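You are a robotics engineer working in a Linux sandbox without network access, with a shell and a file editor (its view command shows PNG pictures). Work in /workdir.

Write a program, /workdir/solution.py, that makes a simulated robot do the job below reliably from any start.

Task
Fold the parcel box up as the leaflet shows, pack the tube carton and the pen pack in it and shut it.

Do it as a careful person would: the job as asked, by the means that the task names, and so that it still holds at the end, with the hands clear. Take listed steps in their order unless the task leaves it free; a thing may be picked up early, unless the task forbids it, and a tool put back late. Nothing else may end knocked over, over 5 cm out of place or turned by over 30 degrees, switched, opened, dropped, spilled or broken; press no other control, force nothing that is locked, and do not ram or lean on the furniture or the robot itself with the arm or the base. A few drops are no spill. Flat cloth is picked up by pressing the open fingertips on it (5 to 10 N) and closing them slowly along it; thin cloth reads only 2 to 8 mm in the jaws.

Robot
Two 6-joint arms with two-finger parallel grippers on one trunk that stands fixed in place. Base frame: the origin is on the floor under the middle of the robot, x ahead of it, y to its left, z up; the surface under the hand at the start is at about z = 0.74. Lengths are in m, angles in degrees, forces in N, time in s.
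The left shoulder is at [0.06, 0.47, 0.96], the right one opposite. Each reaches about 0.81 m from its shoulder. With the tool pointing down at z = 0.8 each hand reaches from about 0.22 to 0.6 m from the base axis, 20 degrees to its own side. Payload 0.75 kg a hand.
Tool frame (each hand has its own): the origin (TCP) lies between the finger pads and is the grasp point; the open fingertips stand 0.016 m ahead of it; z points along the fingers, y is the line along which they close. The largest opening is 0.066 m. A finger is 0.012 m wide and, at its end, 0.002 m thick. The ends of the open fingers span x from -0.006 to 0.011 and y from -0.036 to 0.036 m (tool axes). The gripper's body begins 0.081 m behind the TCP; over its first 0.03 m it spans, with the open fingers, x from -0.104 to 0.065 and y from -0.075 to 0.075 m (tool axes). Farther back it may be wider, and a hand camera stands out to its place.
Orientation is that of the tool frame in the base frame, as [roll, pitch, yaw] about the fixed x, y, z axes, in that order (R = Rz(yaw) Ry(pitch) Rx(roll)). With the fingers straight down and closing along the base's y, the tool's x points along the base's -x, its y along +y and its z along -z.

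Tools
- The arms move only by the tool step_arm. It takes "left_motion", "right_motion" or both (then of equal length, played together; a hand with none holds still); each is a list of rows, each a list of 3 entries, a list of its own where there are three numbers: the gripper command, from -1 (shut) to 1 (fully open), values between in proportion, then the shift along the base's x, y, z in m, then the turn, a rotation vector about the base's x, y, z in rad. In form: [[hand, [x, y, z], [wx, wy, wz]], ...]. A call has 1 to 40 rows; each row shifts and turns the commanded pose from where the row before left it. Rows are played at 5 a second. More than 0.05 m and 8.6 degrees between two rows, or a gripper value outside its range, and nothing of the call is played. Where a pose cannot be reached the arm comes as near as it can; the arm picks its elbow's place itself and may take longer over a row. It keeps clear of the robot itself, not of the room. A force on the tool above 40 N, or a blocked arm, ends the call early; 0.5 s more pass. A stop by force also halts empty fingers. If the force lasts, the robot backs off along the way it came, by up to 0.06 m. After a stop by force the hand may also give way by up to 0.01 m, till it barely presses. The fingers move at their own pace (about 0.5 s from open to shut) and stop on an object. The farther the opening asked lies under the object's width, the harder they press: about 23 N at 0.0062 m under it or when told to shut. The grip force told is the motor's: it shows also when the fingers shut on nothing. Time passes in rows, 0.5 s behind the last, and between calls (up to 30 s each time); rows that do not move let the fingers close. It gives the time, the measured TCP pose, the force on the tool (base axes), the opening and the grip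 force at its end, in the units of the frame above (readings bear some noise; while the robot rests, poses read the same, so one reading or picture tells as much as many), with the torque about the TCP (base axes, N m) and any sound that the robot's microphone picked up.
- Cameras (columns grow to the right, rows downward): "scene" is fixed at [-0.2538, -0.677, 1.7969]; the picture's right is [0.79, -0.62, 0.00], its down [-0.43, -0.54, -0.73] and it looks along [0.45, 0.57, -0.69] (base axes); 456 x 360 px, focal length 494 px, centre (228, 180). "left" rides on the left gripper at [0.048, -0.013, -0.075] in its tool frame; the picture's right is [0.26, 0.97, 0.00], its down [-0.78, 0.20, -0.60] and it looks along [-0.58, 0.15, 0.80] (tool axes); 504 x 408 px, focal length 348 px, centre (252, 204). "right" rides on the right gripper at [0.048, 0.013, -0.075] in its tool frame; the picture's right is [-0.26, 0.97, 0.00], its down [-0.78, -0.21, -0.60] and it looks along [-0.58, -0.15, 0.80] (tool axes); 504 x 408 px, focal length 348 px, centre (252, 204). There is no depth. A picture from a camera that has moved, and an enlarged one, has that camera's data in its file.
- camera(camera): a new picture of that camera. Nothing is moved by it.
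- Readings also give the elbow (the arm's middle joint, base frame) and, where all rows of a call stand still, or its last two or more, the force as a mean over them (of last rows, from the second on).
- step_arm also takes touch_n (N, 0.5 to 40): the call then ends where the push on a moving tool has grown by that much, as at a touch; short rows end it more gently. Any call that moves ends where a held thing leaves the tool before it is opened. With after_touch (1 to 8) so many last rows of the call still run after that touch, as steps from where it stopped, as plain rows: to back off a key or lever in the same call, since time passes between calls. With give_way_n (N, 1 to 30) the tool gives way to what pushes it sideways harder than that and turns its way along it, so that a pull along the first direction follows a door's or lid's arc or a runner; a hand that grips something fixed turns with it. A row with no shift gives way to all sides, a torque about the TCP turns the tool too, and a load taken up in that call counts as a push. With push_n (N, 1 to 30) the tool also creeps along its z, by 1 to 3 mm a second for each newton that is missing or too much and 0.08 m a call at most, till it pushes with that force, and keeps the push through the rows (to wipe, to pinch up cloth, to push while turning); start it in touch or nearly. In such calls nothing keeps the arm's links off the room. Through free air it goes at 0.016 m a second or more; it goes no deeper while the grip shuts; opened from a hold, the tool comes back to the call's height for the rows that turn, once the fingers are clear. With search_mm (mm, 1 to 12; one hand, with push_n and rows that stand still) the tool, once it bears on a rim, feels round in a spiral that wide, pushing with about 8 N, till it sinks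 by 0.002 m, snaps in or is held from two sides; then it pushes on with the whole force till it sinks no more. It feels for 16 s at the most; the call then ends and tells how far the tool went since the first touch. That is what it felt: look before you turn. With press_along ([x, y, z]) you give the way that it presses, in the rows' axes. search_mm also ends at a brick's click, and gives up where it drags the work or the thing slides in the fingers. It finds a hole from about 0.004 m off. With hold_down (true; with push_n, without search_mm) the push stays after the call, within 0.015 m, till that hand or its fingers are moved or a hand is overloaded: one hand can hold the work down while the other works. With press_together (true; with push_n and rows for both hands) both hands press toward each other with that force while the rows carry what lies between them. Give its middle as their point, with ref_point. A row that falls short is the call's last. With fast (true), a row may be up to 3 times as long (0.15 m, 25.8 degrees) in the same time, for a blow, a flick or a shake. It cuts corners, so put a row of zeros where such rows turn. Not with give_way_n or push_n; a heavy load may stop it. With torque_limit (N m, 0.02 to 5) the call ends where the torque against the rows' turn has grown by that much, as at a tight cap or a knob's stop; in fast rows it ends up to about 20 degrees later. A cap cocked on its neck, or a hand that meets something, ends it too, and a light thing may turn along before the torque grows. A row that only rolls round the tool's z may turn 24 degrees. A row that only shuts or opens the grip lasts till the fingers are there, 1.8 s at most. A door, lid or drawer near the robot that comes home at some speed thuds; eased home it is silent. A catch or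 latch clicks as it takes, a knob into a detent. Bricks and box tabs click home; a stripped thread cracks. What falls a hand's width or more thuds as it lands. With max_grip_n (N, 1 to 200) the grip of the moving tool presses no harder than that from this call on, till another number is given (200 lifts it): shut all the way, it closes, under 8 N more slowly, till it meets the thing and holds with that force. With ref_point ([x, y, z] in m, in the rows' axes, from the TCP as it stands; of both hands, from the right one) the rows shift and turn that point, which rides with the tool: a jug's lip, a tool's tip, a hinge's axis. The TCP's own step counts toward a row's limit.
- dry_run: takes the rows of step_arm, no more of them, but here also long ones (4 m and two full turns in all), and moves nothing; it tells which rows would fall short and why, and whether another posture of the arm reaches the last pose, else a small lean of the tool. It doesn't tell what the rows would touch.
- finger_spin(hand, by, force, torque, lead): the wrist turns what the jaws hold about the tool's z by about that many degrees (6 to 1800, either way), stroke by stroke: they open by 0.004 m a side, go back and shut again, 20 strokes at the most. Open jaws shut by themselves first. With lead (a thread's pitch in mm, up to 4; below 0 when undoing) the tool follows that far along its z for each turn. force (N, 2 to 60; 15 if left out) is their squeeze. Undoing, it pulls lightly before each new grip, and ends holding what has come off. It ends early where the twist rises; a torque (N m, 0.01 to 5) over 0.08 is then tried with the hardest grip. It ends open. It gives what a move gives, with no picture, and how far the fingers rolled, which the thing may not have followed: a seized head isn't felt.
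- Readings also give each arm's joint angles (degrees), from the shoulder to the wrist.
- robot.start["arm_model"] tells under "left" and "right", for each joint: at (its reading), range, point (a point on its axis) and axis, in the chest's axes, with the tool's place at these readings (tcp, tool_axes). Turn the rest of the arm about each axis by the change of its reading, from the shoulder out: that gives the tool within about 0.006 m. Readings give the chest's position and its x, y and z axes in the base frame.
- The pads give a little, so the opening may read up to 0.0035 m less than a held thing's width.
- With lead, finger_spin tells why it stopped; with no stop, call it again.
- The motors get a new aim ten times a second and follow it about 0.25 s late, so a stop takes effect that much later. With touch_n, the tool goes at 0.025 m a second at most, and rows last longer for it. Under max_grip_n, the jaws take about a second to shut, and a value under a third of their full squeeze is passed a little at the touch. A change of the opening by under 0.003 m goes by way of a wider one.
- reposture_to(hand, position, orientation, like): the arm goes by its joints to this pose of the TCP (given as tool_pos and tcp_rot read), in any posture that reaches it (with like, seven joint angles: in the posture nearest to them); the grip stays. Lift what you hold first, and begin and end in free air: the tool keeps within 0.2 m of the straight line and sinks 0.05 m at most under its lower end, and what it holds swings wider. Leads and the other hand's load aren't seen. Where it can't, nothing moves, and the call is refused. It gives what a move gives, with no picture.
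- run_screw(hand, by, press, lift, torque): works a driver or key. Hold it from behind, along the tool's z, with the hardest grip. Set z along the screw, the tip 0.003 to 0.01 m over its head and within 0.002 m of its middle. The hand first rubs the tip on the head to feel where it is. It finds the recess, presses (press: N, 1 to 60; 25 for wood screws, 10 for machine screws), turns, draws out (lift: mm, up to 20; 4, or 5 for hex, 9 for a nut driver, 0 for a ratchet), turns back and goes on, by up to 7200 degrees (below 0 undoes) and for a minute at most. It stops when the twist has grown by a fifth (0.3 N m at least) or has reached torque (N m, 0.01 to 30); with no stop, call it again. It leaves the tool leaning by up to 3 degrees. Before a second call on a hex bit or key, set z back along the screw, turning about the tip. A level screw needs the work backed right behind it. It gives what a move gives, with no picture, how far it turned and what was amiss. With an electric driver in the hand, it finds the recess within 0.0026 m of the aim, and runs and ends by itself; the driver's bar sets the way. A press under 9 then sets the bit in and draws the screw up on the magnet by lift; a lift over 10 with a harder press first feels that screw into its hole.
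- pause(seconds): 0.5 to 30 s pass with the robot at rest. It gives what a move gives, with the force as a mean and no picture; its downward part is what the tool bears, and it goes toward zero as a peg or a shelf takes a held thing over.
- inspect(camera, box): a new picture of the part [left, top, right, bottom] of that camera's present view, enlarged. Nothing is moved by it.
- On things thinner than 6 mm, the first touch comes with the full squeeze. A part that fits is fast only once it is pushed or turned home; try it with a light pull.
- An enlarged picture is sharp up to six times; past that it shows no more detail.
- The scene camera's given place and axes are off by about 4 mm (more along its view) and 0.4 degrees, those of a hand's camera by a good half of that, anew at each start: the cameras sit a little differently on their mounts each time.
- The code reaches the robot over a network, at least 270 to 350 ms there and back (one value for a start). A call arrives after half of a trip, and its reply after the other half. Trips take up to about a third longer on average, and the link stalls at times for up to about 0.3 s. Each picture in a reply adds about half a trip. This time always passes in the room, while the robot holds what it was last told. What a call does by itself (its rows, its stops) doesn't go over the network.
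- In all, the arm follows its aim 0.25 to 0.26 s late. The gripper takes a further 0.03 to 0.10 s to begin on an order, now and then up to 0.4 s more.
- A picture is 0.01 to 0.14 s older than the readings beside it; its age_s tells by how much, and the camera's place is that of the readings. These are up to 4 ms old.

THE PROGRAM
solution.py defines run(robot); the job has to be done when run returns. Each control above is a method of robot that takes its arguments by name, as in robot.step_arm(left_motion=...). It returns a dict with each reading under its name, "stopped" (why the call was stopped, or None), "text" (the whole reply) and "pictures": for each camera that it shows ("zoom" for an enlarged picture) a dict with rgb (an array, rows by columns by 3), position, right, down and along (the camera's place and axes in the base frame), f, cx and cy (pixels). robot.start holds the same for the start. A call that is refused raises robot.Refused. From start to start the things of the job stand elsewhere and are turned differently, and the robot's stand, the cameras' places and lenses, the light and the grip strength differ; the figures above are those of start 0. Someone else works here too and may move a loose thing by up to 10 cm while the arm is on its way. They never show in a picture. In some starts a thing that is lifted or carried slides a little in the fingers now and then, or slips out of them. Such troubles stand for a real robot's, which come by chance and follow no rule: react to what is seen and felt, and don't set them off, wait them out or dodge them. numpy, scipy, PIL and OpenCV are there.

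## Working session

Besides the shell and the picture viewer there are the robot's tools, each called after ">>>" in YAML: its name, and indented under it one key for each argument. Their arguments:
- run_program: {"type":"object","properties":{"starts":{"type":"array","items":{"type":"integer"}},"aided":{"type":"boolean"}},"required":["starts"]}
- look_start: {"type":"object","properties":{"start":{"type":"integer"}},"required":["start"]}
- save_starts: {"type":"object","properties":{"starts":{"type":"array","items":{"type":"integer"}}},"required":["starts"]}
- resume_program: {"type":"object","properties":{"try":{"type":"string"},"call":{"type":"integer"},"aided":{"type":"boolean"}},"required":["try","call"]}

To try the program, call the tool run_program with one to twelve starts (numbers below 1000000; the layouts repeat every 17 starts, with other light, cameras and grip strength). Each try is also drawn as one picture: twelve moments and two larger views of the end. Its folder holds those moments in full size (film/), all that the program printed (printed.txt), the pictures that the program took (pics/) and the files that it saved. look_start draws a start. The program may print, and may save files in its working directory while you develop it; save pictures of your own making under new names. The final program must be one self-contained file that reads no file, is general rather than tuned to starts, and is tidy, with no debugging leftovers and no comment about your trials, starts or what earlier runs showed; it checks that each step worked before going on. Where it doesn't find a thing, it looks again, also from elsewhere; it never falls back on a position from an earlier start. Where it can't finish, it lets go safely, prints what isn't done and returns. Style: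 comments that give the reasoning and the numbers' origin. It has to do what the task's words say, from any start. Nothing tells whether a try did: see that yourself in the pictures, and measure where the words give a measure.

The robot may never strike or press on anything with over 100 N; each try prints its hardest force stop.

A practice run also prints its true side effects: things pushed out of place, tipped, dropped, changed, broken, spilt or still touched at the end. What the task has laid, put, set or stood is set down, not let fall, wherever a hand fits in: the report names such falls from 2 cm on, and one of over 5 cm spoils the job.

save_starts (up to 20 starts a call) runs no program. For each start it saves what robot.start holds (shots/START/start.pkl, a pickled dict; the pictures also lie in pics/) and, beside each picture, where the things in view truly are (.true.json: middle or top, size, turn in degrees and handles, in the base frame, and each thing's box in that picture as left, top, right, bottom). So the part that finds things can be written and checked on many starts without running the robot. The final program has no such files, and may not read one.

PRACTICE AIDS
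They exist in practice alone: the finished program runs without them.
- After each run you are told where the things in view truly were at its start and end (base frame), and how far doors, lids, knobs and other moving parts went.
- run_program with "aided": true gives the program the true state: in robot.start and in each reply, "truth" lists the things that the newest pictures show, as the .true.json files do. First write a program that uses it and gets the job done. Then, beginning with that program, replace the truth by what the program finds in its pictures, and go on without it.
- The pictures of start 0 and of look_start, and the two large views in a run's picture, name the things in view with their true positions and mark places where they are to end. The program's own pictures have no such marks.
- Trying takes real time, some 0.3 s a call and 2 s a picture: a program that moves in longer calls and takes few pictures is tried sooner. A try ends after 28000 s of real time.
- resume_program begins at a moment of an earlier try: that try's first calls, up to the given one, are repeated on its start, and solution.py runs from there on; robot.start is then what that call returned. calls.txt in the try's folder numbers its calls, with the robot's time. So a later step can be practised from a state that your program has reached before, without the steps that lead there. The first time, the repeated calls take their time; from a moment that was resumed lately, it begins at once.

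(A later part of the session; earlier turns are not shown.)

>>> run_program:
  starts: [1020,1032,1033,1034,1035,1036,1037,1052,1053,1046,1041,1048]
  aided: true

```text
start 1020: the program ran to its end; ended at 1592 s after 624 calls; force stops 0; side effects: none; picture: runs/072_start1020/film.png
truly, at the start (base frame, m): parcel box middle [0.346, 0.224, 0.741], turned -174.0 degrees; tube carton middle [0.379, 0.504, 0.749], turned 63.0 degrees; pen pack middle [0.402, -0.307, 0.749], turned -64.0 degrees; parcel box right lid wing middle [0.264, 0.008, 0.741], turned to 0.0 degrees (shut 90.0, open 0.0); parcel box lid middle [0.367, 0.022, 0.741], turned to 0.0 degrees (shut 90.0, open 0.0); parcel box lid flap middle [0.377, -0.072, 0.741], turned to 0.0 degrees (shut 90.0, open 0.0); parcel box back wall middle [0.357, 0.121, 0.741], turned to -0.0 degrees (shut 90.0, open 0.0); parcel box left lid wing middle [0.471, 0.03, 0.741], turned to 0.0 degrees (shut 90.0, open 0.0); parcel box right side middle [0.233, 0.212, 0.741], turned to 0.0 degrees (shut 90.0, open 0.0); parcel box left back ear middle [0.47, 0.133, 0.741], turned to 0.0 degrees (shut 90.0, open 0.0); parcel box inner wall middle [0.33, 0.379, 0.741], turned to 0.0 degrees (shut 90.0, open 0.0); parcel box wall top middle [0.333, 0.354, 0.741], turned to -0.0 degrees (shut 90.0, open 0.0); parcel box front wall middle [0.335, 0.328, 0.741], turned to -0.0 degrees (shut 90.0, open 0.0); parcel box left front ear middle [0.449, 0.342, 0.741], turned to -0.0 degrees (shut 90.0, open 0.0); parcel box left side middle [0.46, 0.236, 0.741], turned to 0.0 degrees (shut 90.0, open 0.0); parcel box right front ear middle [0.222, 0.319, 0.741], turned to -0.0 degrees (shut 90.0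, open 0.0)
truly, at the end (base frame, m): parcel box middle [0.405, 0.027, 0.741], turned -180.0 degrees; yellow painting shirt middle [0.639, 0.531, 0.778], its own corners (two of the hem, then the upper outer ends) [[0.661, 0.561, 0.745], [0.652, 0.503, 0.745], [0.671, 0.437, 0.745], [0.596, 0.582, 0.745]], the middle of its top edge [0.635, 0.496, 0.804], 17% lying open
truly, parts that move: parcel box right lid wing turns from 90 (shut) to 0 (open) degrees: 0 at the start, 0 to 159.1 on the way, 93.4 at the end; parcel box lid turns from 90 (shut) to 0 (open) degrees: 0 at the start, -0.4 to 94.9 on the way, 94.9 at the end; parcel box lid flap turns from 90 (shut) to 0 (open) degrees: 0 at the start, 0 to 126.9 on the way, 84.7 at the end; parcel box back wall turns from 90 (shut) to 0 (open) degrees: -0 at the start, -0.5 to 90.6 on the way, 87.5 at the end; parcel box left lid wing turns from 90 (shut) to 0 (open) degrees: 0 at the start, 0 to 172 on the way, 99.1 at the end; parcel box right side turns from 90 (shut) to 0 (open) degrees: 0 at the start, 0 to 146.6 on the way, 89.6 at the end; parcel box left back ear turns from 90 (shut) to 0 (open) degrees: 0 at the start, -10.4 to 148.9 on the way, 89.6 at the end; parcel box inner wall turns from 90 (shut) to 0 (open) degrees: 0 at the start, -1.8 to 107.1 on the way, 92.2 at the end
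ALL DONE | END FW=89 WT=87 IW=92 BW=88 LID=95 FL=85 FS=90 FFE=90 FBE=90 FaW=99 NS=90 NFE=90 NBE=90 NW=93 @0.405,0.027,90

start 1032: the program ran to its end; ended at 1437 s after 566 calls; force stops 0; side effects: none; picture: runs/072_start1032/film.png
truly, at the start (base frame, m): parcel box middle [0.403, 0.109, 0.741], turned 148.0 degrees; tube carton middle [0.506, 0.403, 0.749], turned -112.0 degrees; parcel box inside top [0.402, 0.108, 0.743], turned 148.0 degrees; pen pack middle [0.338, -0.331, 0.749], turned -57.0 degrees; parcel box inner wall middle [0.485, 0.242, 0.741], turned to 0.0 degrees (shut 90.0, open 0.0); parcel box wall top middle [0.471, 0.22, 0.741], turned to -0.0 degrees (shut 90.0, open 0.0); parcel box front wall middle [0.458, 0.198, 0.741], turned to -0.0 degrees (shut 90.0, open 0.0); parcel box right front ear middle [0.362, 0.26, 0.741], turned to -0.0 degrees (shut 90.0, open 0.0); parcel box lid middle [0.297, -0.064, 0.741], turned to 0.0 degrees (shut 90.0, open 0.0); parcel box left lid wing middle [0.384, -0.121, 0.741], turned to 0.0 degrees (shut 90.0, open 0.0); parcel box back wall middle [0.348, 0.021, 0.741], turned to -0.0 degrees (shut 90.0, open 0.0); parcel box left back ear middle [0.446, -0.039, 0.741], turned to 0.0 degrees (shut 90.0, open 0.0); parcel box right side middle [0.306, 0.169, 0.741], turned to 0.0 degrees (shut 90.0, open 0.0); parcel box left front ear middle [0.556, 0.141, 0.741], turned to -0.0 degrees (shut 90.0, open 0.0); parcel box lid flap middle [0.247, -0.144, 0.741], turned to 0.0 degrees (shut 90.0, open 0.0); parcel box right lid wing middle [0.206, -0.012, 0.741], turned to 0.0 degrees (shut 90.0, open 0.0)
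truly, at the end (base frame, m): 
truly, parts that move: parcel box inner wall turns from 90 (shut) to 0 (open) degrees: 0 at the start, -0.1 to 106.7 on the way, 92.5 at the end; parcel box wall top turns from 90 (shut) to 0 (open) degrees: -0 at the start, -0 to 99.4 on the way, 86.5 at the end; parcel box front wall turns from 90 (shut) to 0 (open) degrees: -0 at the start, -0.1 to 90.9 on the way, 89.4 at the end; parcel box right front ear turns from 90 (shut) to 0 (open) degrees: -0 at the start, -32.3 to 144.5 on the way, 89.6 at the end; parcel box lid turns from 90 (shut) to 0 (open) degrees: 0 at the start, -0.7 to 94.4 on the way, 94.4 at the end; parcel box left lid wing turns from 90 (shut) to 0 (open) degrees: 0 at the start, 0 to 172 on the way, 99.1 at the end; parcel box back wall turns from 90 (shut) to 0 (open) degrees: -0 at the start, -1.4 to 90.6 on the way, 87.4 at the end; parcel box left back ear turns from 90 (shut) to 0 (open) degrees: 0 at the start, -10.9 to 149.9 on the way, 89.5 at the end
ALL DONE | END FW=89 WT=86 IW=92 BW=87 LID=94 FL=85 FS=89 FFE=90 FBE=90 FaW=99 NS=90 NFE=90 NBE=89 NW=95 @0.393,0.037,90

start 1033: the program ran to its end; ended at 1336 s after 512 calls; force stops 0; side effects: none; picture: runs/072_start1033/film.png
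truly, at the start (base frame, m): parcel box middle [0.415, 0.093, 0.741], turned 170.0 degrees; tube carton middle [0.453, 0.344, 0.749], turned -149.0 degrees; parcel box inside top [0.414, 0.091, 0.743], turned 170.0 degrees; pen pack middle [0.489, -0.32, 0.749], turned -141.0 degrees; parcel box inner wall middle [0.441, 0.246, 0.741], turned to 0.0 degrees (shut 90.0, open 0.0); parcel box wall top middle [0.437, 0.221, 0.741], turned to -0.0 degrees (shut 90.0, open 0.0); parcel box front wall middle [0.432, 0.196, 0.741], turned to -0.0 degrees (shut 90.0, open 0.0); parcel box left front ear middle [0.545, 0.179, 0.741], turned to -0.0 degrees (shut 90.0, open 0.0); parcel box left side middle [0.527, 0.074, 0.741], turned to 0.0 degrees (shut 90.0, open 0.0); parcel box right side middle [0.302, 0.112, 0.741], turned to 0.0 degrees (shut 90.0, open 0.0); parcel box right lid wing middle [0.277, -0.093, 0.741], turned to 0.0 degrees (shut 90.0, open 0.0); parcel box right back ear middle [0.285, 0.01, 0.741], turned to 0.0 degrees (shut 90.0, open 0.0); parcel box lid middle [0.381, -0.107, 0.741], turned to 0.0 degrees (shut 90.0, open 0.0); parcel box lid flap middle [0.365, -0.2, 0.741], turned to 0.0 degrees (shut 90.0, open 0.0); parcel box back wall middle [0.397, -0.01, 0.741], turned to -0.0 degrees (shut 90.0, open 0.0); yellow painting shirt middle [0.74, 0.381, 0.778], its own corners (two of the hem, then the upper outer ends) [[0.762, 0.411, 0.745], [0.752, 0.353, 0.745], [0.772, 0.286, 0.745], [0.696, 0.431, 0.745]], the middle of its top edge [0.735, 0.346, 0.804], 17% lying open
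truly, at the end (base frame, m): 
truly, parts that move: parcel box inner wall turns from 90 (shut) to 0 (open) degrees: 0 at the start, -0.1 to 107.9 on the way, 91.3 at the end; parcel box wall top turns from 90 (shut) to 0 (open) degrees: -0 at the start, -0 to 104.4 on the way, 87.8 at the end; parcel box front wall turns from 90 (shut) to 0 (open) degrees: -0 at the start, -0.2 to 90.4 on the way, 89.3 at the end; parcel box left front ear turns from 90 (shut) to 0 (open) degrees: -0 at the start, -46.8 to 143.5 on the way, 89.6 at the end; parcel box left side turns from 90 (shut) to 0 (open) degrees: 0 at the start, 0 to 139.3 on the way, 89.6 at the end; parcel box right side turns from 90 (shut) to 0 (open) degrees: 0 at the start, 0 to 145.9 on the way, 89.9 at the end; parcel box right lid wing turns from 90 (shut) to 0 (open) degrees: 0 at the start, 0 to 160.2 on the way, 94.4 at the end; parcel box right back ear turns from 90 (shut) to 0 (open) degrees: 0 at the start, -27.2 to 151.1 on the way, 89.4 at the end
ALL DONE | END FW=89 WT=88 IW=91 BW=87 LID=95 FL=85 FS=90 FFE=90 FBE=89 FaW=97 NS=90 NFE=90 NBE=89 NW=94 @0.394,0.038,91

start 1034: the program ran to its end; ended at 1402 s after 526 calls; force stops 0; side effects: none; picture: runs/072_start1034/film.png
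truly, at the start (base frame, m): parcel box middle [0.446, 0.071, 0.741], turned 173.0 degrees; tube carton middle [0.449, 0.378, 0.749], turned -24.0 degrees; parcel box inside top [0.446, 0.069, 0.743], turned 173.0 degrees; pen pack middle [0.358, -0.326, 0.749], turned 150.0 degrees; parcel box right back ear middle [0.321, -0.019, 0.741], turned to 0.0 degrees (shut 90.0, open 0.0); parcel box right lid wing middle [0.318, -0.122, 0.741], turned to 0.0 degrees (shut 90.0, open 0.0); parcel box right side middle [0.333, 0.084, 0.741], turned to 0.0 degrees (shut 90.0, open 0.0); parcel box lid middle [0.422, -0.131, 0.741], turned to 0.0 degrees (shut 90.0, open 0.0); parcel box back wall middle [0.434, -0.033, 0.741], turned to -0.0 degrees (shut 90.0, open 0.0); parcel box lid flap middle [0.411, -0.225, 0.741], turned to 0.0 degrees (shut 90.0, open 0.0); parcel box right front ear middle [0.346, 0.19, 0.741], turned to -0.0 degrees (shut 90.0, open 0.0); parcel box inner wall middle [0.465, 0.225, 0.741], turned to 0.0 degrees (shut 90.0, open 0.0); parcel box wall top middle [0.462, 0.2, 0.741], turned to -0.0 degrees (shut 90.0, open 0.0); parcel box front wall middle [0.459, 0.174, 0.741], turned to -0.0 degrees (shut 90.0, open 0.0); parcel box left lid wing middle [0.525, -0.147, 0.741], turned to 0.0 degrees (shut 90.0, open 0.0); parcel box left back ear middle [0.547, -0.046, 0.741], turned to 0.0 degrees (shut 90.0, open 0.0)
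truly, at the end (base frame, m): 
truly, parts that move: parcel box right back ear turns from 90 (shut) to 0 (open) degrees: 0 at the start, -29 to 150.8 on the way, 89.4 at the end; parcel box right lid wing turns from 90 (shut) to 0 (open) degrees: 0 at the start, 0 to 161.7 on the way, 95.6 at the end; parcel box right side turns from 90 (shut) to 0 (open) degrees: 0 at the start, 0 to 147 on the way, 89.7 at the end; parcel box lid turns from 90 (shut) to 0 (open) degrees: 0 at the start, -0.3 to 94.1 on the way, 94.1 at the end; parcel box back wall turns from 90 (shut) to 0 (open) degrees: -0 at the start, -1 to 90.6 on the way, 87.3 at the end; parcel box lid flap turns from 90 (shut) to 0 (open) degrees: 0 at the start, 0 to 136.9 on the way, 85.5 at the end; parcel box right front ear turns from 90 (shut) to 0 (open) degrees: -0 at the start, -36 to 144.1 on the way, 89.6 at the end; parcel box inner wall turns from 90 (shut) to 0 (open) degrees: 0 at the start, 0 to 108.1 on the way, 90.2 at the end
ALL DONE | END FW=89 WT=89 IW=90 BW=87 LID=94 FL=86 FS=90 FFE=90 FBE=89 FaW=98 NS=90 NFE=90 NBE=89 NW=96 @0.399,0.032,90

start 1035: the program ran to its end; ended at 1421 s after 547 calls; force stops 0; side effects: none; picture: runs/072_start1035/film.png
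truly, at the start (base frame, m): parcel box middle [0.41, -0.077, 0.741], turned 30.0 degrees; tube carton middle [0.329, 0.355, 0.749], turned -30.0 degrees; parcel box inside top [0.409, -0.075, 0.743], turned 30.0 degrees; pen pack middle [0.338, -0.344, 0.749], turned -99.0 degrees; parcel box lid middle [0.307, 0.099, 0.741], turned to 0.0 degrees (shut 90.0, open 0.0); parcel box right lid wing middle [0.395, 0.154, 0.741], turned to 0.0 degrees (shut 90.0, open 0.0); parcel box back wall middle [0.357, 0.013, 0.741], turned to -0.0 degrees (shut 90.0, open 0.0); parcel box lid flap middle [0.259, 0.18, 0.741], turned to 0.0 degrees (shut 90.0, open 0.0); parcel box right back ear middle [0.455, 0.07, 0.741], turned to 0.0 degrees (shut 90.0, open 0.0); parcel box left lid wing middle [0.215, 0.049, 0.741], turned to 0.0 degrees (shut 90.0, open 0.0); parcel box left back ear middle [0.259, -0.045, 0.741], turned to 0.0 degrees (shut 90.0, open 0.0); parcel box left front ear middle [0.365, -0.226, 0.741], turned to -0.0 degrees (shut 90.0, open 0.0); parcel box right side middle [0.508, -0.019, 0.741], turned to 0.0 degrees (shut 90.0, open 0.0); parcel box inner wall middle [0.488, -0.211, 0.741], turned to 0.0 degrees (shut 90.0, open 0.0); parcel box wall top middle [0.475, -0.189, 0.741], turned to -0.0 degrees (shut 90.0, open 0.0); parcel box front wall middle [0.462, -0.167, 0.741], turned to -0.0 degrees (shut 90.0, open 0.0)
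truly, at the end (base frame, m): parcel box inside top [0.391, -0.033, 0.743], turned -1.0 degrees; parcel box wall top middle [0.391, -0.114, 0.787], turned to 88.6 degrees (shut 90.0, open 0.0); parcel box inner wall middle [0.391, -0.11, 0.765], turned to 90.4 degrees (shut 90.0, open 0.0)
truly, parts that move: parcel box lid turns from 90 (shut) to 0 (open) degrees: 0 at the start, -0.4 to 94.3 on the way, 94.3 at the end; parcel box right lid wing turns from 90 (shut) to 0 (open) degrees: 0 at the start, 0 to 172 on the way, 98.1 at the end; parcel box back wall turns from 90 (shut) to 0 (open) degrees: -0 at the start, -1.3 to 90.6 on the way, 87.4 at the end; parcel box lid flap turns from 90 (shut) to 0 (open) degrees: 0 at the start, 0 to 132 on the way, 85.3 at the end; parcel box right back ear turns from 90 (shut) to 0 (open) degrees: 0 at the start, -11 to 150.1 on the way, 89.4 at the end; parcel box left lid wing turns from 90 (shut) to 0 (open) degrees: 0 at the start, 0 to 160.4 on the way, 94.3 at the end; parcel box left back ear turns from 90 (shut) to 0 (open) degrees: 0 at the start, -26 to 151 on the way, 89.6 at the end; parcel box left front ear turns from 90 (shut) to 0 (open) degrees: -0 at the start, -32.6 to 143 on the way, 89.6 at the end
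ALL DONE | END FW=89 WT=89 IW=90 BW=87 LID=94 FL=85 FS=90 FFE=90 FBE=89 FaW=98 NS=90 NFE=90 NBE=90 NW=94 @0.391,-0.035,-91

start 1036: the program ran to its end; ended at 1342 s after 510 calls; force stops 0; side effects: none; picture: runs/072_start1036/film.png
truly, at the start (base frame, m): parcel box middle [0.444, -0.094, 0.741], turned -6.0 degrees; tube carton middle [0.354, 0.364, 0.749], turned -139.0 degrees; parcel box inside top [0.444, -0.093, 0.743], turned -6.0 degrees; pen pack middle [0.421, -0.434, 0.749], turned -175.0 degrees; parcel box left lid wing middle [0.362, 0.122, 0.741], turned to 0.0 degrees (shut 90.0, open 0.0); parcel box left back ear middle [0.342, 0.021, 0.741], turned to 0.0 degrees (shut 90.0, open 0.0); parcel box wall top middle [0.431, -0.224, 0.741], turned to -0.0 degrees (shut 90.0, open 0.0); parcel box front wall middle [0.433, -0.198, 0.741], turned to -0.0 degrees (shut 90.0, open 0.0); parcel box inner wall middle [0.428, -0.249, 0.741], turned to 0.0 degrees (shut 90.0, open 0.0); parcel box left front ear middle [0.32, -0.188, 0.741], turned to -0.0 degrees (shut 90.0, open 0.0); parcel box lid middle [0.466, 0.108, 0.741], turned to 0.0 degrees (shut 90.0, open 0.0); parcel box back wall middle [0.455, 0.01, 0.741], turned to -0.0 degrees (shut 90.0, open 0.0); parcel box left side middle [0.331, -0.082, 0.741], turned to 0.0 degrees (shut 90.0, open 0.0); parcel box right front ear middle [0.547, -0.212, 0.741], turned to -0.0 degrees (shut 90.0, open 0.0); parcel box lid flap middle [0.475, 0.202, 0.741], turned to 0.0 degrees (shut 90.0, open 0.0); parcel box right side middle [0.558, -0.106, 0.741], turned to 0.0 degrees (shut 90.0, open 0.0)
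truly, at the end (base frame, m): parcel box inside top [0.394, -0.038, 0.743], turned -1.0 degrees; parcel box wall top middle [0.393, -0.118, 0.787], turned to 87.6 degrees (shut 90.0, open 0.0); parcel box inner wall middle [0.393, -0.115, 0.765], turned to 91.5 degrees (shut 90.0, open 0.0)
truly, parts that move: parcel box left lid wing turns from 90 (shut) to 0 (open) degrees: 0 at the start, 0 to 163.9 on the way, 97 at the end; parcel box left back ear turns from 90 (shut) to 0 (open) degrees: 0 at the start, -32.2 to 151.4 on the way, 89.5 at the end; parcel box wall top turns from 90 (shut) to 0 (open) degrees: -0 at the start, -0 to 103.4 on the way, 87.6 at the end; parcel box front wall turns from 90 (shut) to 0 (open) degrees: -0 at the start, -0.1 to 90.5 on the way, 89.3 at the end; parcel box inner wall turns from 90 (shut) to 0 (open) degrees: 0 at the start, -0.1 to 108.8 on the way, 91.5 at the end; parcel box left front ear turns from 90 (shut) to 0 (open) degrees: -0 at the start, -36.4 to 142.9 on the way, 89.6 at the end; parcel box lid turns from 90 (shut) to 0 (open) degrees: 0 at the start, -0.3 to 93.4 on the way, 93.4 at the end; parcel box back wall turns from 90 (shut) to 0 (open) degrees: -0 at the start, -0.5 to 90.6 on the way, 88.6 at the end
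ALL DONE | END FW=89 WT=88 IW=92 BW=89 LID=93 FL=86 FS=89 FFE=90 FBE=91 FaW=98 NS=89 NFE=90 NBE=90 NW=97 @0.394,-0.040,-91

start 1037: the program ran to its end; ended at 1620 s after 648 calls; force stops 0; side effects: none; picture: runs/072_start1037/film.png
truly, at the start (base frame, m): parcel box middle [0.346, 0.224, 0.741], turned -174.0 degrees; tube carton middle [0.379, 0.504, 0.749], turned 63.0 degrees; parcel box inside top [0.347, 0.222, 0.743], turned -174.0 degrees; pen pack middle [0.402, -0.307, 0.749], turned -64.0 degrees; parcel box right lid wing middle [0.264, 0.008, 0.741], turned to 0.0 degrees (shut 90.0, open 0.0); parcel box lid middle [0.367, 0.022, 0.741], turned to 0.0 degrees (shut 90.0, open 0.0); parcel box right back ear middle [0.244, 0.109, 0.741], turned to 0.0 degrees (shut 90.0, open 0.0); parcel box back wall middle [0.357, 0.12, 0.741], turned to -0.0 degrees (shut 90.0, open 0.0); parcel box lid flap middle [0.377, -0.072, 0.741], turned to 0.0 degrees (shut 90.0, open 0.0); parcel box left lid wing middle [0.471, 0.03, 0.741], turned to 0.0 degrees (shut 90.0, open 0.0); parcel box right side middle [0.233, 0.212, 0.741], turned to 0.0 degrees (shut 90.0, open 0.0); parcel box left back ear middle [0.47, 0.133, 0.741], turned to 0.0 degrees (shut 90.0, open 0.0); parcel box inner wall middle [0.33, 0.379, 0.741], turned to 0.0 degrees (shut 90.0, open 0.0); parcel box wall top middle [0.333, 0.354, 0.741], turned to -0.0 degrees (shut 90.0, open 0.0); parcel box front wall middle [0.336, 0.328, 0.741], turned to -0.0 degrees (shut 90.0, open 0.0); parcel box left side middle [0.46, 0.236, 0.741], turned to 0.0 degrees (shut 90.0, open 0.0)
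truly, at the end (base frame, m): parcel box middle [0.409, 0.03, 0.741], turned -180.0 degrees; yellow painting shirt middle [0.64, 0.531, 0.778], its own corners (two of the hem, then the upper outer ends) [[0.662, 0.561, 0.745], [0.652, 0.503, 0.745], [0.672, 0.436, 0.745], [0.596, 0.581, 0.745]], the middle of its top edge [0.635, 0.496, 0.804], 17% lying open
truly, parts that move: parcel box right lid wing turns from 90 (shut) to 0 (open) degrees: 0 at the start, 0 to 158.3 on the way, 92.3 at the end; parcel box lid turns from 90 (shut) to 0 (open) degrees: 0 at the start, -0.9 to 94.5 on the way, 94.5 at the end; parcel box right back ear turns from 90 (shut) to 0 (open) degrees: 0 at the start, -39.3 to 151.3 on the way, 89.7 at the end; parcel box back wall turns from 90 (shut) to 0 (open) degrees: -0 at the start, -1.1 to 90.6 on the way, 87.4 at the end; parcel box lid flap turns from 90 (shut) to 0 (open) degrees: 0 at the start, 0 to 129.7 on the way, 85.1 at the end; parcel box left lid wing turns from 90 (shut) to 0 (open) degrees: 0 at the start, 0 to 172 on the way, 99 at the end; parcel box right side turns from 90 (shut) to 0 (open) degrees: 0 at the start, 0 to 149.2 on the way, 89.6 at the end; parcel box left back ear turns from 90 (shut) to 0 (open) degrees: 0 at the start, -11.3 to 149.5 on the way, 89.4 at the end
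ALL DONE | END FW=89 WT=87 IW=92 BW=87 LID=94 FL=85 FS=89 FFE=90 FBE=89 FaW=99 NS=90 NFE=90 NBE=90 NW=92 @0.409,0.030,90

start 1052: the program ran to its end; ended at 1426 s after 541 calls; force stops 0; side effects: none; picture: runs/072_start1052/film.png
truly, at the start (base frame, m): parcel box middle [0.41, -0.077, 0.741], turned 30.0 degrees; tube carton middle [0.329, 0.355, 0.749], turned -30.0 degrees; parcel box inside top [0.409, -0.075, 0.743], turned 30.0 degrees; pen pack middle [0.338, -0.344, 0.749], turned -99.0 degrees; parcel box left front ear middle [0.365, -0.226, 0.741], turned to -0.0 degrees (shut 90.0, open 0.0); parcel box inner wall middle [0.488, -0.211, 0.741], turned to 0.0 degrees (shut 90.0, open 0.0); parcel box wall top middle [0.475, -0.189, 0.741], turned to -0.0 degrees (shut 90.0, open 0.0); parcel box front wall middle [0.462, -0.167, 0.741], turned to -0.0 degrees (shut 90.0, open 0.0); parcel box lid middle [0.307, 0.099, 0.741], turned to 0.0 degrees (shut 90.0, open 0.0); parcel box left side middle [0.311, -0.134, 0.741], turned to 0.0 degrees (shut 90.0, open 0.0); parcel box back wall middle [0.357, 0.013, 0.741], turned to -0.0 degrees (shut 90.0, open 0.0); parcel box right lid wing middle [0.395, 0.154, 0.741], turned to 0.0 degrees (shut 90.0, open 0.0); parcel box right front ear middle [0.562, -0.111, 0.741], turned to -0.0 degrees (shut 90.0, open 0.0); parcel box right back ear middle [0.455, 0.07, 0.741], turned to 0.0 degrees (shut 90.0, open 0.0); parcel box lid flap middle [0.259, 0.18, 0.741], turned to 0.0 degrees (shut 90.0, open 0.0); parcel box left lid wing middle [0.215, 0.049, 0.741], turned to 0.0 degrees (shut 90.0, open 0.0)
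truly, at the end (base frame, m): parcel box wall top middle [0.386, -0.117, 0.787], turned to 87.0 degrees (shut 90.0, open 0.0); parcel box inner wall middle [0.386, -0.113, 0.765], turned to 92.0 degrees (shut 90.0, open 0.0)
truly, parts that move: parcel box left front ear turns from 90 (shut) to 0 (open) degrees: -0 at the start, -34 to 144 on the way, 89.6 at the end; parcel box inner wall turns from 90 (shut) to 0 (open) degrees: 0 at the start, -0.3 to 107 on the way, 92 at the end; parcel box wall top turns from 90 (shut) to 0 (open) degrees: -0 at the start, -0 to 103 on the way, 87 at the end; parcel box front wall turns from 90 (shut) to 0 (open) degrees: -0 at the start, -0.2 to 90.8 on the way, 89.4 at the end; parcel box lid turns from 90 (shut) to 0 (open) degrees: 0 at the start, -0.6 to 94.7 on the way, 94.7 at the end; parcel box left side turns from 90 (shut) to 0 (open) degrees: 0 at the start, 0 to 145.7 on the way, 89.6 at the end; parcel box back wall turns from 90 (shut) to 0 (open) degrees: -0 at the start, -0.9 to 90.6 on the way, 87.4 at the end; parcel box right lid wing turns from 90 (shut) to 0 (open) degrees: 0 at the start, 0 to 171.3 on the way, 99.4 at the end
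ALL DONE | END FW=89 WT=87 IW=92 BW=87 LID=95 FL=85 FS=90 FFE=90 FBE=89 FaW=99 NS=90 NFE=90 NBE=90 NW=94 @0.387,-0.038,-90

start 1053: the program ran to its end; ended at 1323 s after 497 calls; force stops 0; side effects: none; picture: runs/072_start1053/film.png
truly, at the start (base frame, m): parcel box middle [0.444, -0.094, 0.741], turned -6.0 degrees; tube carton middle [0.354, 0.364, 0.749], turned -139.0 degrees; parcel box inside top [0.444, -0.093, 0.743], turned -6.0 degrees; pen pack middle [0.421, -0.434, 0.749], turned -175.0 degrees; parcel box left lid wing middle [0.362, 0.122, 0.741], turned to 0.0 degrees (shut 90.0, open 0.0); parcel box left back ear middle [0.342, 0.021, 0.741], turned to 0.0 degrees (shut 90.0, open 0.0); parcel box left front ear middle [0.32, -0.188, 0.741], turned to -0.0 degrees (shut 90.0, open 0.0); parcel box left side middle [0.331, -0.082, 0.741], turned to 0.0 degrees (shut 90.0, open 0.0); parcel box lid middle [0.466, 0.108, 0.741], turned to 0.0 degrees (shut 90.0, open 0.0); parcel box back wall middle [0.455, 0.01, 0.741], turned to -0.0 degrees (shut 90.0, open 0.0); parcel box front wall middle [0.433, -0.198, 0.741], turned to -0.0 degrees (shut 90.0, open 0.0); parcel box wall top middle [0.431, -0.224, 0.741], turned to -0.0 degrees (shut 90.0, open 0.0); parcel box lid flap middle [0.475, 0.202, 0.741], turned to 0.0 degrees (shut 90.0, open 0.0); parcel box inner wall middle [0.428, -0.249, 0.741], turned to 0.0 degrees (shut 90.0, open 0.0); parcel box right lid wing middle [0.57, 0.1, 0.741], turned to 0.0 degrees (shut 90.0, open 0.0); parcel box right front ear middle [0.547, -0.212, 0.741], turned to -0.0 degrees (shut 90.0, open 0.0)
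truly, at the end (base frame, m): parcel box wall top middle [0.399, -0.115, 0.787], turned to 88.2 degrees (shut 90.0, open 0.0); parcel box front wall middle [0.399, -0.118, 0.764], turned to 89.3 degrees (shut 90.0, open 0.0); parcel box inner wall middle [0.399, -0.111, 0.765], turned to 90.9 degrees (shut 90.0, open 0.0); parcel box lid flap middle [0.399, -0.107, 0.766], turned to 86.1 degrees (shut 90.0, open 0.0)
truly, parts that move: parcel box left lid wing turns from 90 (shut) to 0 (open) degrees: 0 at the start, 0 to 158.8 on the way, 93.2 at the end; parcel box left back ear turns from 90 (shut) to 0 (open) degrees: 0 at the start, -27.9 to 150.6 on the way, 89.5 at the end; parcel box left front ear turns from 90 (shut) to 0 (open) degrees: -0 at the start, -32.5 to 142.8 on the way, 89.6 at the end; parcel box left side turns from 90 (shut) to 0 (open) degrees: 0 at the start, 0 to 146.2 on the way, 89.4 at the end; parcel box lid turns from 90 (shut) to 0 (open) degrees: 0 at the start, -0.4 to 93.5 on the way, 93.5 at the end; parcel box back wall turns from 90 (shut) to 0 (open) degrees: -0 at the start, -1 to 90.6 on the way, 87.3 at the end; parcel box front wall turns from 90 (shut) to 0 (open) degrees: -0 at the start, -0.2 to 90.4 on the way, 89.3 at the end; parcel box wall top turns from 90 (shut) to 0 (open) degrees: -0 at the start, -0 to 101.1 on the way, 88.2 at the end
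ALL DONE | END FW=89 WT=88 IW=91 BW=87 LID=94 FL=86 FS=89 FFE=90 FBE=89 FaW=97 NS=89 NFE=90 NBE=90 NW=93 @0.399,-0.036,-90

start 1046: the program ran to its end; ended at 1403 s after 552 calls; force stops 0; side effects: none; picture: runs/072_start1046/film.png
truly, at the start (base frame, m): parcel box middle [0.454, 0.127, 0.741], turned 170.0 degrees; tube carton middle [0.544, 0.401, 0.749], turned -158.0 degrees; parcel box inside top [0.454, 0.125, 0.743], turned 170.0 degrees; pen pack middle [0.544, -0.262, 0.749], turned -7.0 degrees; parcel box right lid wing middle [0.316, -0.059, 0.741], turned to 0.0 degrees (shut 90.0, open 0.0); parcel box lid middle [0.42, -0.073, 0.741], turned to -0.0 degrees (shut 90.0, open 0.0); parcel box back wall middle [0.436, 0.024, 0.741], turned to -0.0 degrees (shut 90.0, open 0.0); parcel box lid flap middle [0.404, -0.167, 0.741], turned to 0.0 degrees (shut 90.0, open 0.0); parcel box right front ear middle [0.359, 0.251, 0.741], turned to -0.0 degrees (shut 90.0, open 0.0); parcel box left lid wing middle [0.522, -0.094, 0.741], turned to 0.0 degrees (shut 90.0, open 0.0); parcel box wall top middle [0.476, 0.255, 0.741], turned to -0.0 degrees (shut 90.0, open 0.0); parcel box front wall middle [0.471, 0.23, 0.741], turned to -0.0 degrees (shut 90.0, open 0.0); parcel box right side middle [0.341, 0.146, 0.741], turned to 0.0 degrees (shut 90.0, open 0.0); parcel box inner wall middle [0.48, 0.28, 0.741], turned to 0.0 degrees (shut 90.0, open 0.0); parcel box left back ear middle [0.549, 0.006, 0.741], turned to 0.0 degrees (shut 90.0, open 0.0); parcel box left side middle [0.566, 0.108, 0.741], turned to 0.0 degrees (shut 90.0, open 0.0)
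truly, at the end (base frame, m): parcel box middle [0.42, 0.031, 0.741], turned -180.0 degrees; parcel box inside top [0.42, 0.03, 0.743], turned -180.0 degrees
truly, parts that move: parcel box right lid wing turns from 90 (shut) to 0 (open) degrees: 0 at the start, 0 to 159.9 on the way, 94.3 at the end; parcel box lid turns from 90 (shut) to 0 (open) degrees: -0 at the start, -0.5 to 94.2 on the way, 94.2 at the end; parcel box back wall turns from 90 (shut) to 0 (open) degrees: -0 at the start, -1.4 to 90.6 on the way, 87.4 at the end; parcel box lid flap turns from 90 (shut) to 0 (open) degrees: 0 at the start, 0 to 131.6 on the way, 85.5 at the end; parcel box right front ear turns from 90 (shut) to 0 (open) degrees: -0 at the start, -35.9 to 142.3 on the way, 89.6 at the end; parcel box left lid wing turns from 90 (shut) to 0 (open) degrees: 0 at the start, 0 to 168.9 on the way, 97.7 at the end; parcel box wall top turns from 90 (shut) to 0 (open) degrees: -0 at the start, -0 to 103.3 on the way, 86 at the end; parcel box front wall turns from 90 (shut) to 0 (open) degrees: -0 at the start, -0.1 to 90.3 on the way, 89.4 at the end
ALL DONE | END FW=89 WT=86 IW=93 BW=87 LID=94 FL=86 FS=90 FFE=90 FBE=89 FaW=98 NS=90 NFE=90 NBE=89 NW=94 @0.420,0.031,90

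start 1041: the program ran to its end; ended at 1390 s after 522 calls; force stops 0; side effects: none; picture: runs/072_start1041/film.png
truly, at the start (base frame, m): parcel box middle [0.37, 0.096, 0.741], turned 147.0 degrees; tube carton middle [0.336, 0.452, 0.749], turned -32.0 degrees; parcel box inside top [0.369, 0.094, 0.743], turned 147.0 degrees; pen pack middle [0.405, -0.34, 0.749], turned -98.0 degrees; parcel box right front ear middle [0.332, 0.247, 0.741], turned to -0.0 degrees (shut 90.0, open 0.0); parcel box front wall middle [0.426, 0.183, 0.741], turned to -0.0 degrees (shut 90.0, open 0.0); parcel box wall top middle [0.44, 0.205, 0.741], turned to -0.0 degrees (shut 90.0, open 0.0); parcel box inner wall middle [0.454, 0.226, 0.741], turned to 0.0 degrees (shut 90.0, open 0.0); parcel box right side middle [0.274, 0.158, 0.741], turned to 0.0 degrees (shut 90.0, open 0.0); parcel box lid middle [0.259, -0.075, 0.741], turned to 0.0 degrees (shut 90.0, open 0.0); parcel box back wall middle [0.313, 0.008, 0.741], turned to -0.0 degrees (shut 90.0, open 0.0); parcel box left front ear middle [0.523, 0.124, 0.741], turned to -0.0 degrees (shut 90.0, open 0.0); parcel box left lid wing middle [0.345, -0.134, 0.741], turned to 0.0 degrees (shut 90.0, open 0.0); parcel box right back ear middle [0.218, 0.07, 0.741], turned to 0.0 degrees (shut 90.0, open 0.0); parcel box left side middle [0.465, 0.034, 0.741], turned to 0.0 degrees (shut 90.0, open 0.0); parcel box left back ear middle [0.409, -0.053, 0.741], turned to 0.0 degrees (shut 90.0, open 0.0)
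truly, at the end (base frame, m): parcel box middle [0.394, 0.034, 0.741], turned 180.0 degrees; parcel box inside top [0.394, 0.032, 0.743], turned 180.0 degrees
truly, parts that move: parcel box right front ear turns from 90 (shut) to 0 (open) degrees: -0 at the start, -32.1 to 143.8 on the way, 89.6 at the end; parcel box front wall turns from 90 (shut) to 0 (open) degrees: -0 at the start, -0.1 to 91 on the way, 89.3 at the end; parcel box wall top turns from 90 (shut) to 0 (open) degrees: -0 at the start, -0 to 103.6 on the way, 88.4 at the end; parcel box inner wall turns from 90 (shut) to 0 (open) degrees: 0 at the start, -1 to 103.9 on the way, 90.7 at the end; parcel box right side turns from 90 (shut) to 0 (open) degrees: 0 at the start, 0 to 144.8 on the way, 89.7 at the end; parcel box lid turns from 90 (shut) to 0 (open) degrees: 0 at the start, -0.3 to 94.2 on the way, 94.2 at the end; parcel box back wall turns from 90 (shut) to 0 (open) degrees: -0 at the start, -1 to 90.6 on the way, 87.3 at the end; parcel box left front ear turns from 90 (shut) to 0 (open) degrees: -0 at the start, -50.9 to 143.5 on the way, 89.6 at the end
ALL DONE | END FW=89 WT=88 IW=91 BW=87 LID=94 FL=85 FS=90 FFE=90 FBE=89 FaW=98 NS=90 NFE=90 NBE=89 NW=95 @0.394,0.034,90

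start 1048: the program ran to its end; ended at 1433 s after 548 calls; force stops 0; side effects: none; picture: runs/072_start1048/film.png
truly, at the start (base frame, m): parcel box middle [0.365, 0.142, 0.741], turned 148.0 degrees; tube carton middle [0.39, 0.402, 0.749], turned -131.0 degrees; parcel box inside top [0.364, 0.14, 0.743], turned 148.0 degrees; pen pack middle [0.394, -0.266, 0.749], turned -24.0 degrees; parcel box lid middle [0.258, -0.031, 0.741], turned to -0.0 degrees (shut 90.0, open 0.0); parcel box back wall middle [0.31, 0.053, 0.741], turned to -0.0 degrees (shut 90.0, open 0.0); parcel box left lid wing middle [0.345, -0.088, 0.741], turned to 0.0 degrees (shut 90.0, open 0.0); parcel box left back ear middle [0.407, -0.006, 0.741], turned to 0.0 degrees (shut 90.0, open 0.0); parcel box right lid wing middle [0.168, 0.022, 0.741], turned to 0.0 degrees (shut 90.0, open 0.0); parcel box lid flap middle [0.208, -0.111, 0.741], turned to 0.0 degrees (shut 90.0, open 0.0); parcel box inner wall middle [0.447, 0.274, 0.741], turned to 0.0 degrees (shut 90.0, open 0.0); parcel box right back ear middle [0.214, 0.114, 0.741], turned to 0.0 degrees (shut 90.0, open 0.0); parcel box wall top middle [0.434, 0.252, 0.741], turned to -0.0 degrees (shut 90.0, open 0.0); parcel box front wall middle [0.42, 0.23, 0.741], turned to -0.0 degrees (shut 90.0, open 0.0); parcel box right front ear middle [0.325, 0.293, 0.741], turned to -0.0 degrees (shut 90.0, open 0.0); parcel box left side middle [0.462, 0.082, 0.741], turned to 0.0 degrees (shut 90.0, open 0.0)
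truly, at the end (base frame, m): parcel box middle [0.396, 0.034, 0.741], turned -179.0 degrees; parcel box inside top [0.396, 0.032, 0.743], turned -179.0 degrees
truly, parts that move: parcel box lid turns from 90 (shut) to 0 (open) degrees: -0 at the start, -0.3 to 94.6 on the way, 94.6 at the end; parcel box back wall turns from 90 (shut) to 0 (open) degrees: -0 at the start, -1 to 90.6 on the way, 87.4 at the end; parcel box left lid wing turns from 90 (shut) to 0 (open) degrees: 0 at the start, 0 to 171 on the way, 99.1 at the end; parcel box left back ear turns from 90 (shut) to 0 (open) degrees: 0 at the start, -11.7 to 150.8 on the way, 89.4 at the end; parcel box right lid wing turns from 90 (shut) to 0 (open) degrees: 0 at the start, 0 to 159.5 on the way, 94.1 at the end; parcel box lid flap turns from 90 (shut) to 0 (open) degrees: 0 at the start, 0 to 131.9 on the way, 85 at the end; parcel box inner wall turns from 90 (shut) to 0 (open) degrees: 0 at the start, -0.2 to 108.2 on the way, 93.1 at the end; parcel box right back ear turns from 90 (shut) to 0 (open) degrees: 0 at the start, -24.2 to 151.3 on the way, 89.6 at the end
ALL DONE | END FW=89 WT=86 IW=93 BW=87 LID=95 FL=85 FS=90 FFE=90 FBE=89 FaW=99 NS=90 NFE=90 NBE=90 NW=94 @0.396,0.034,91
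```

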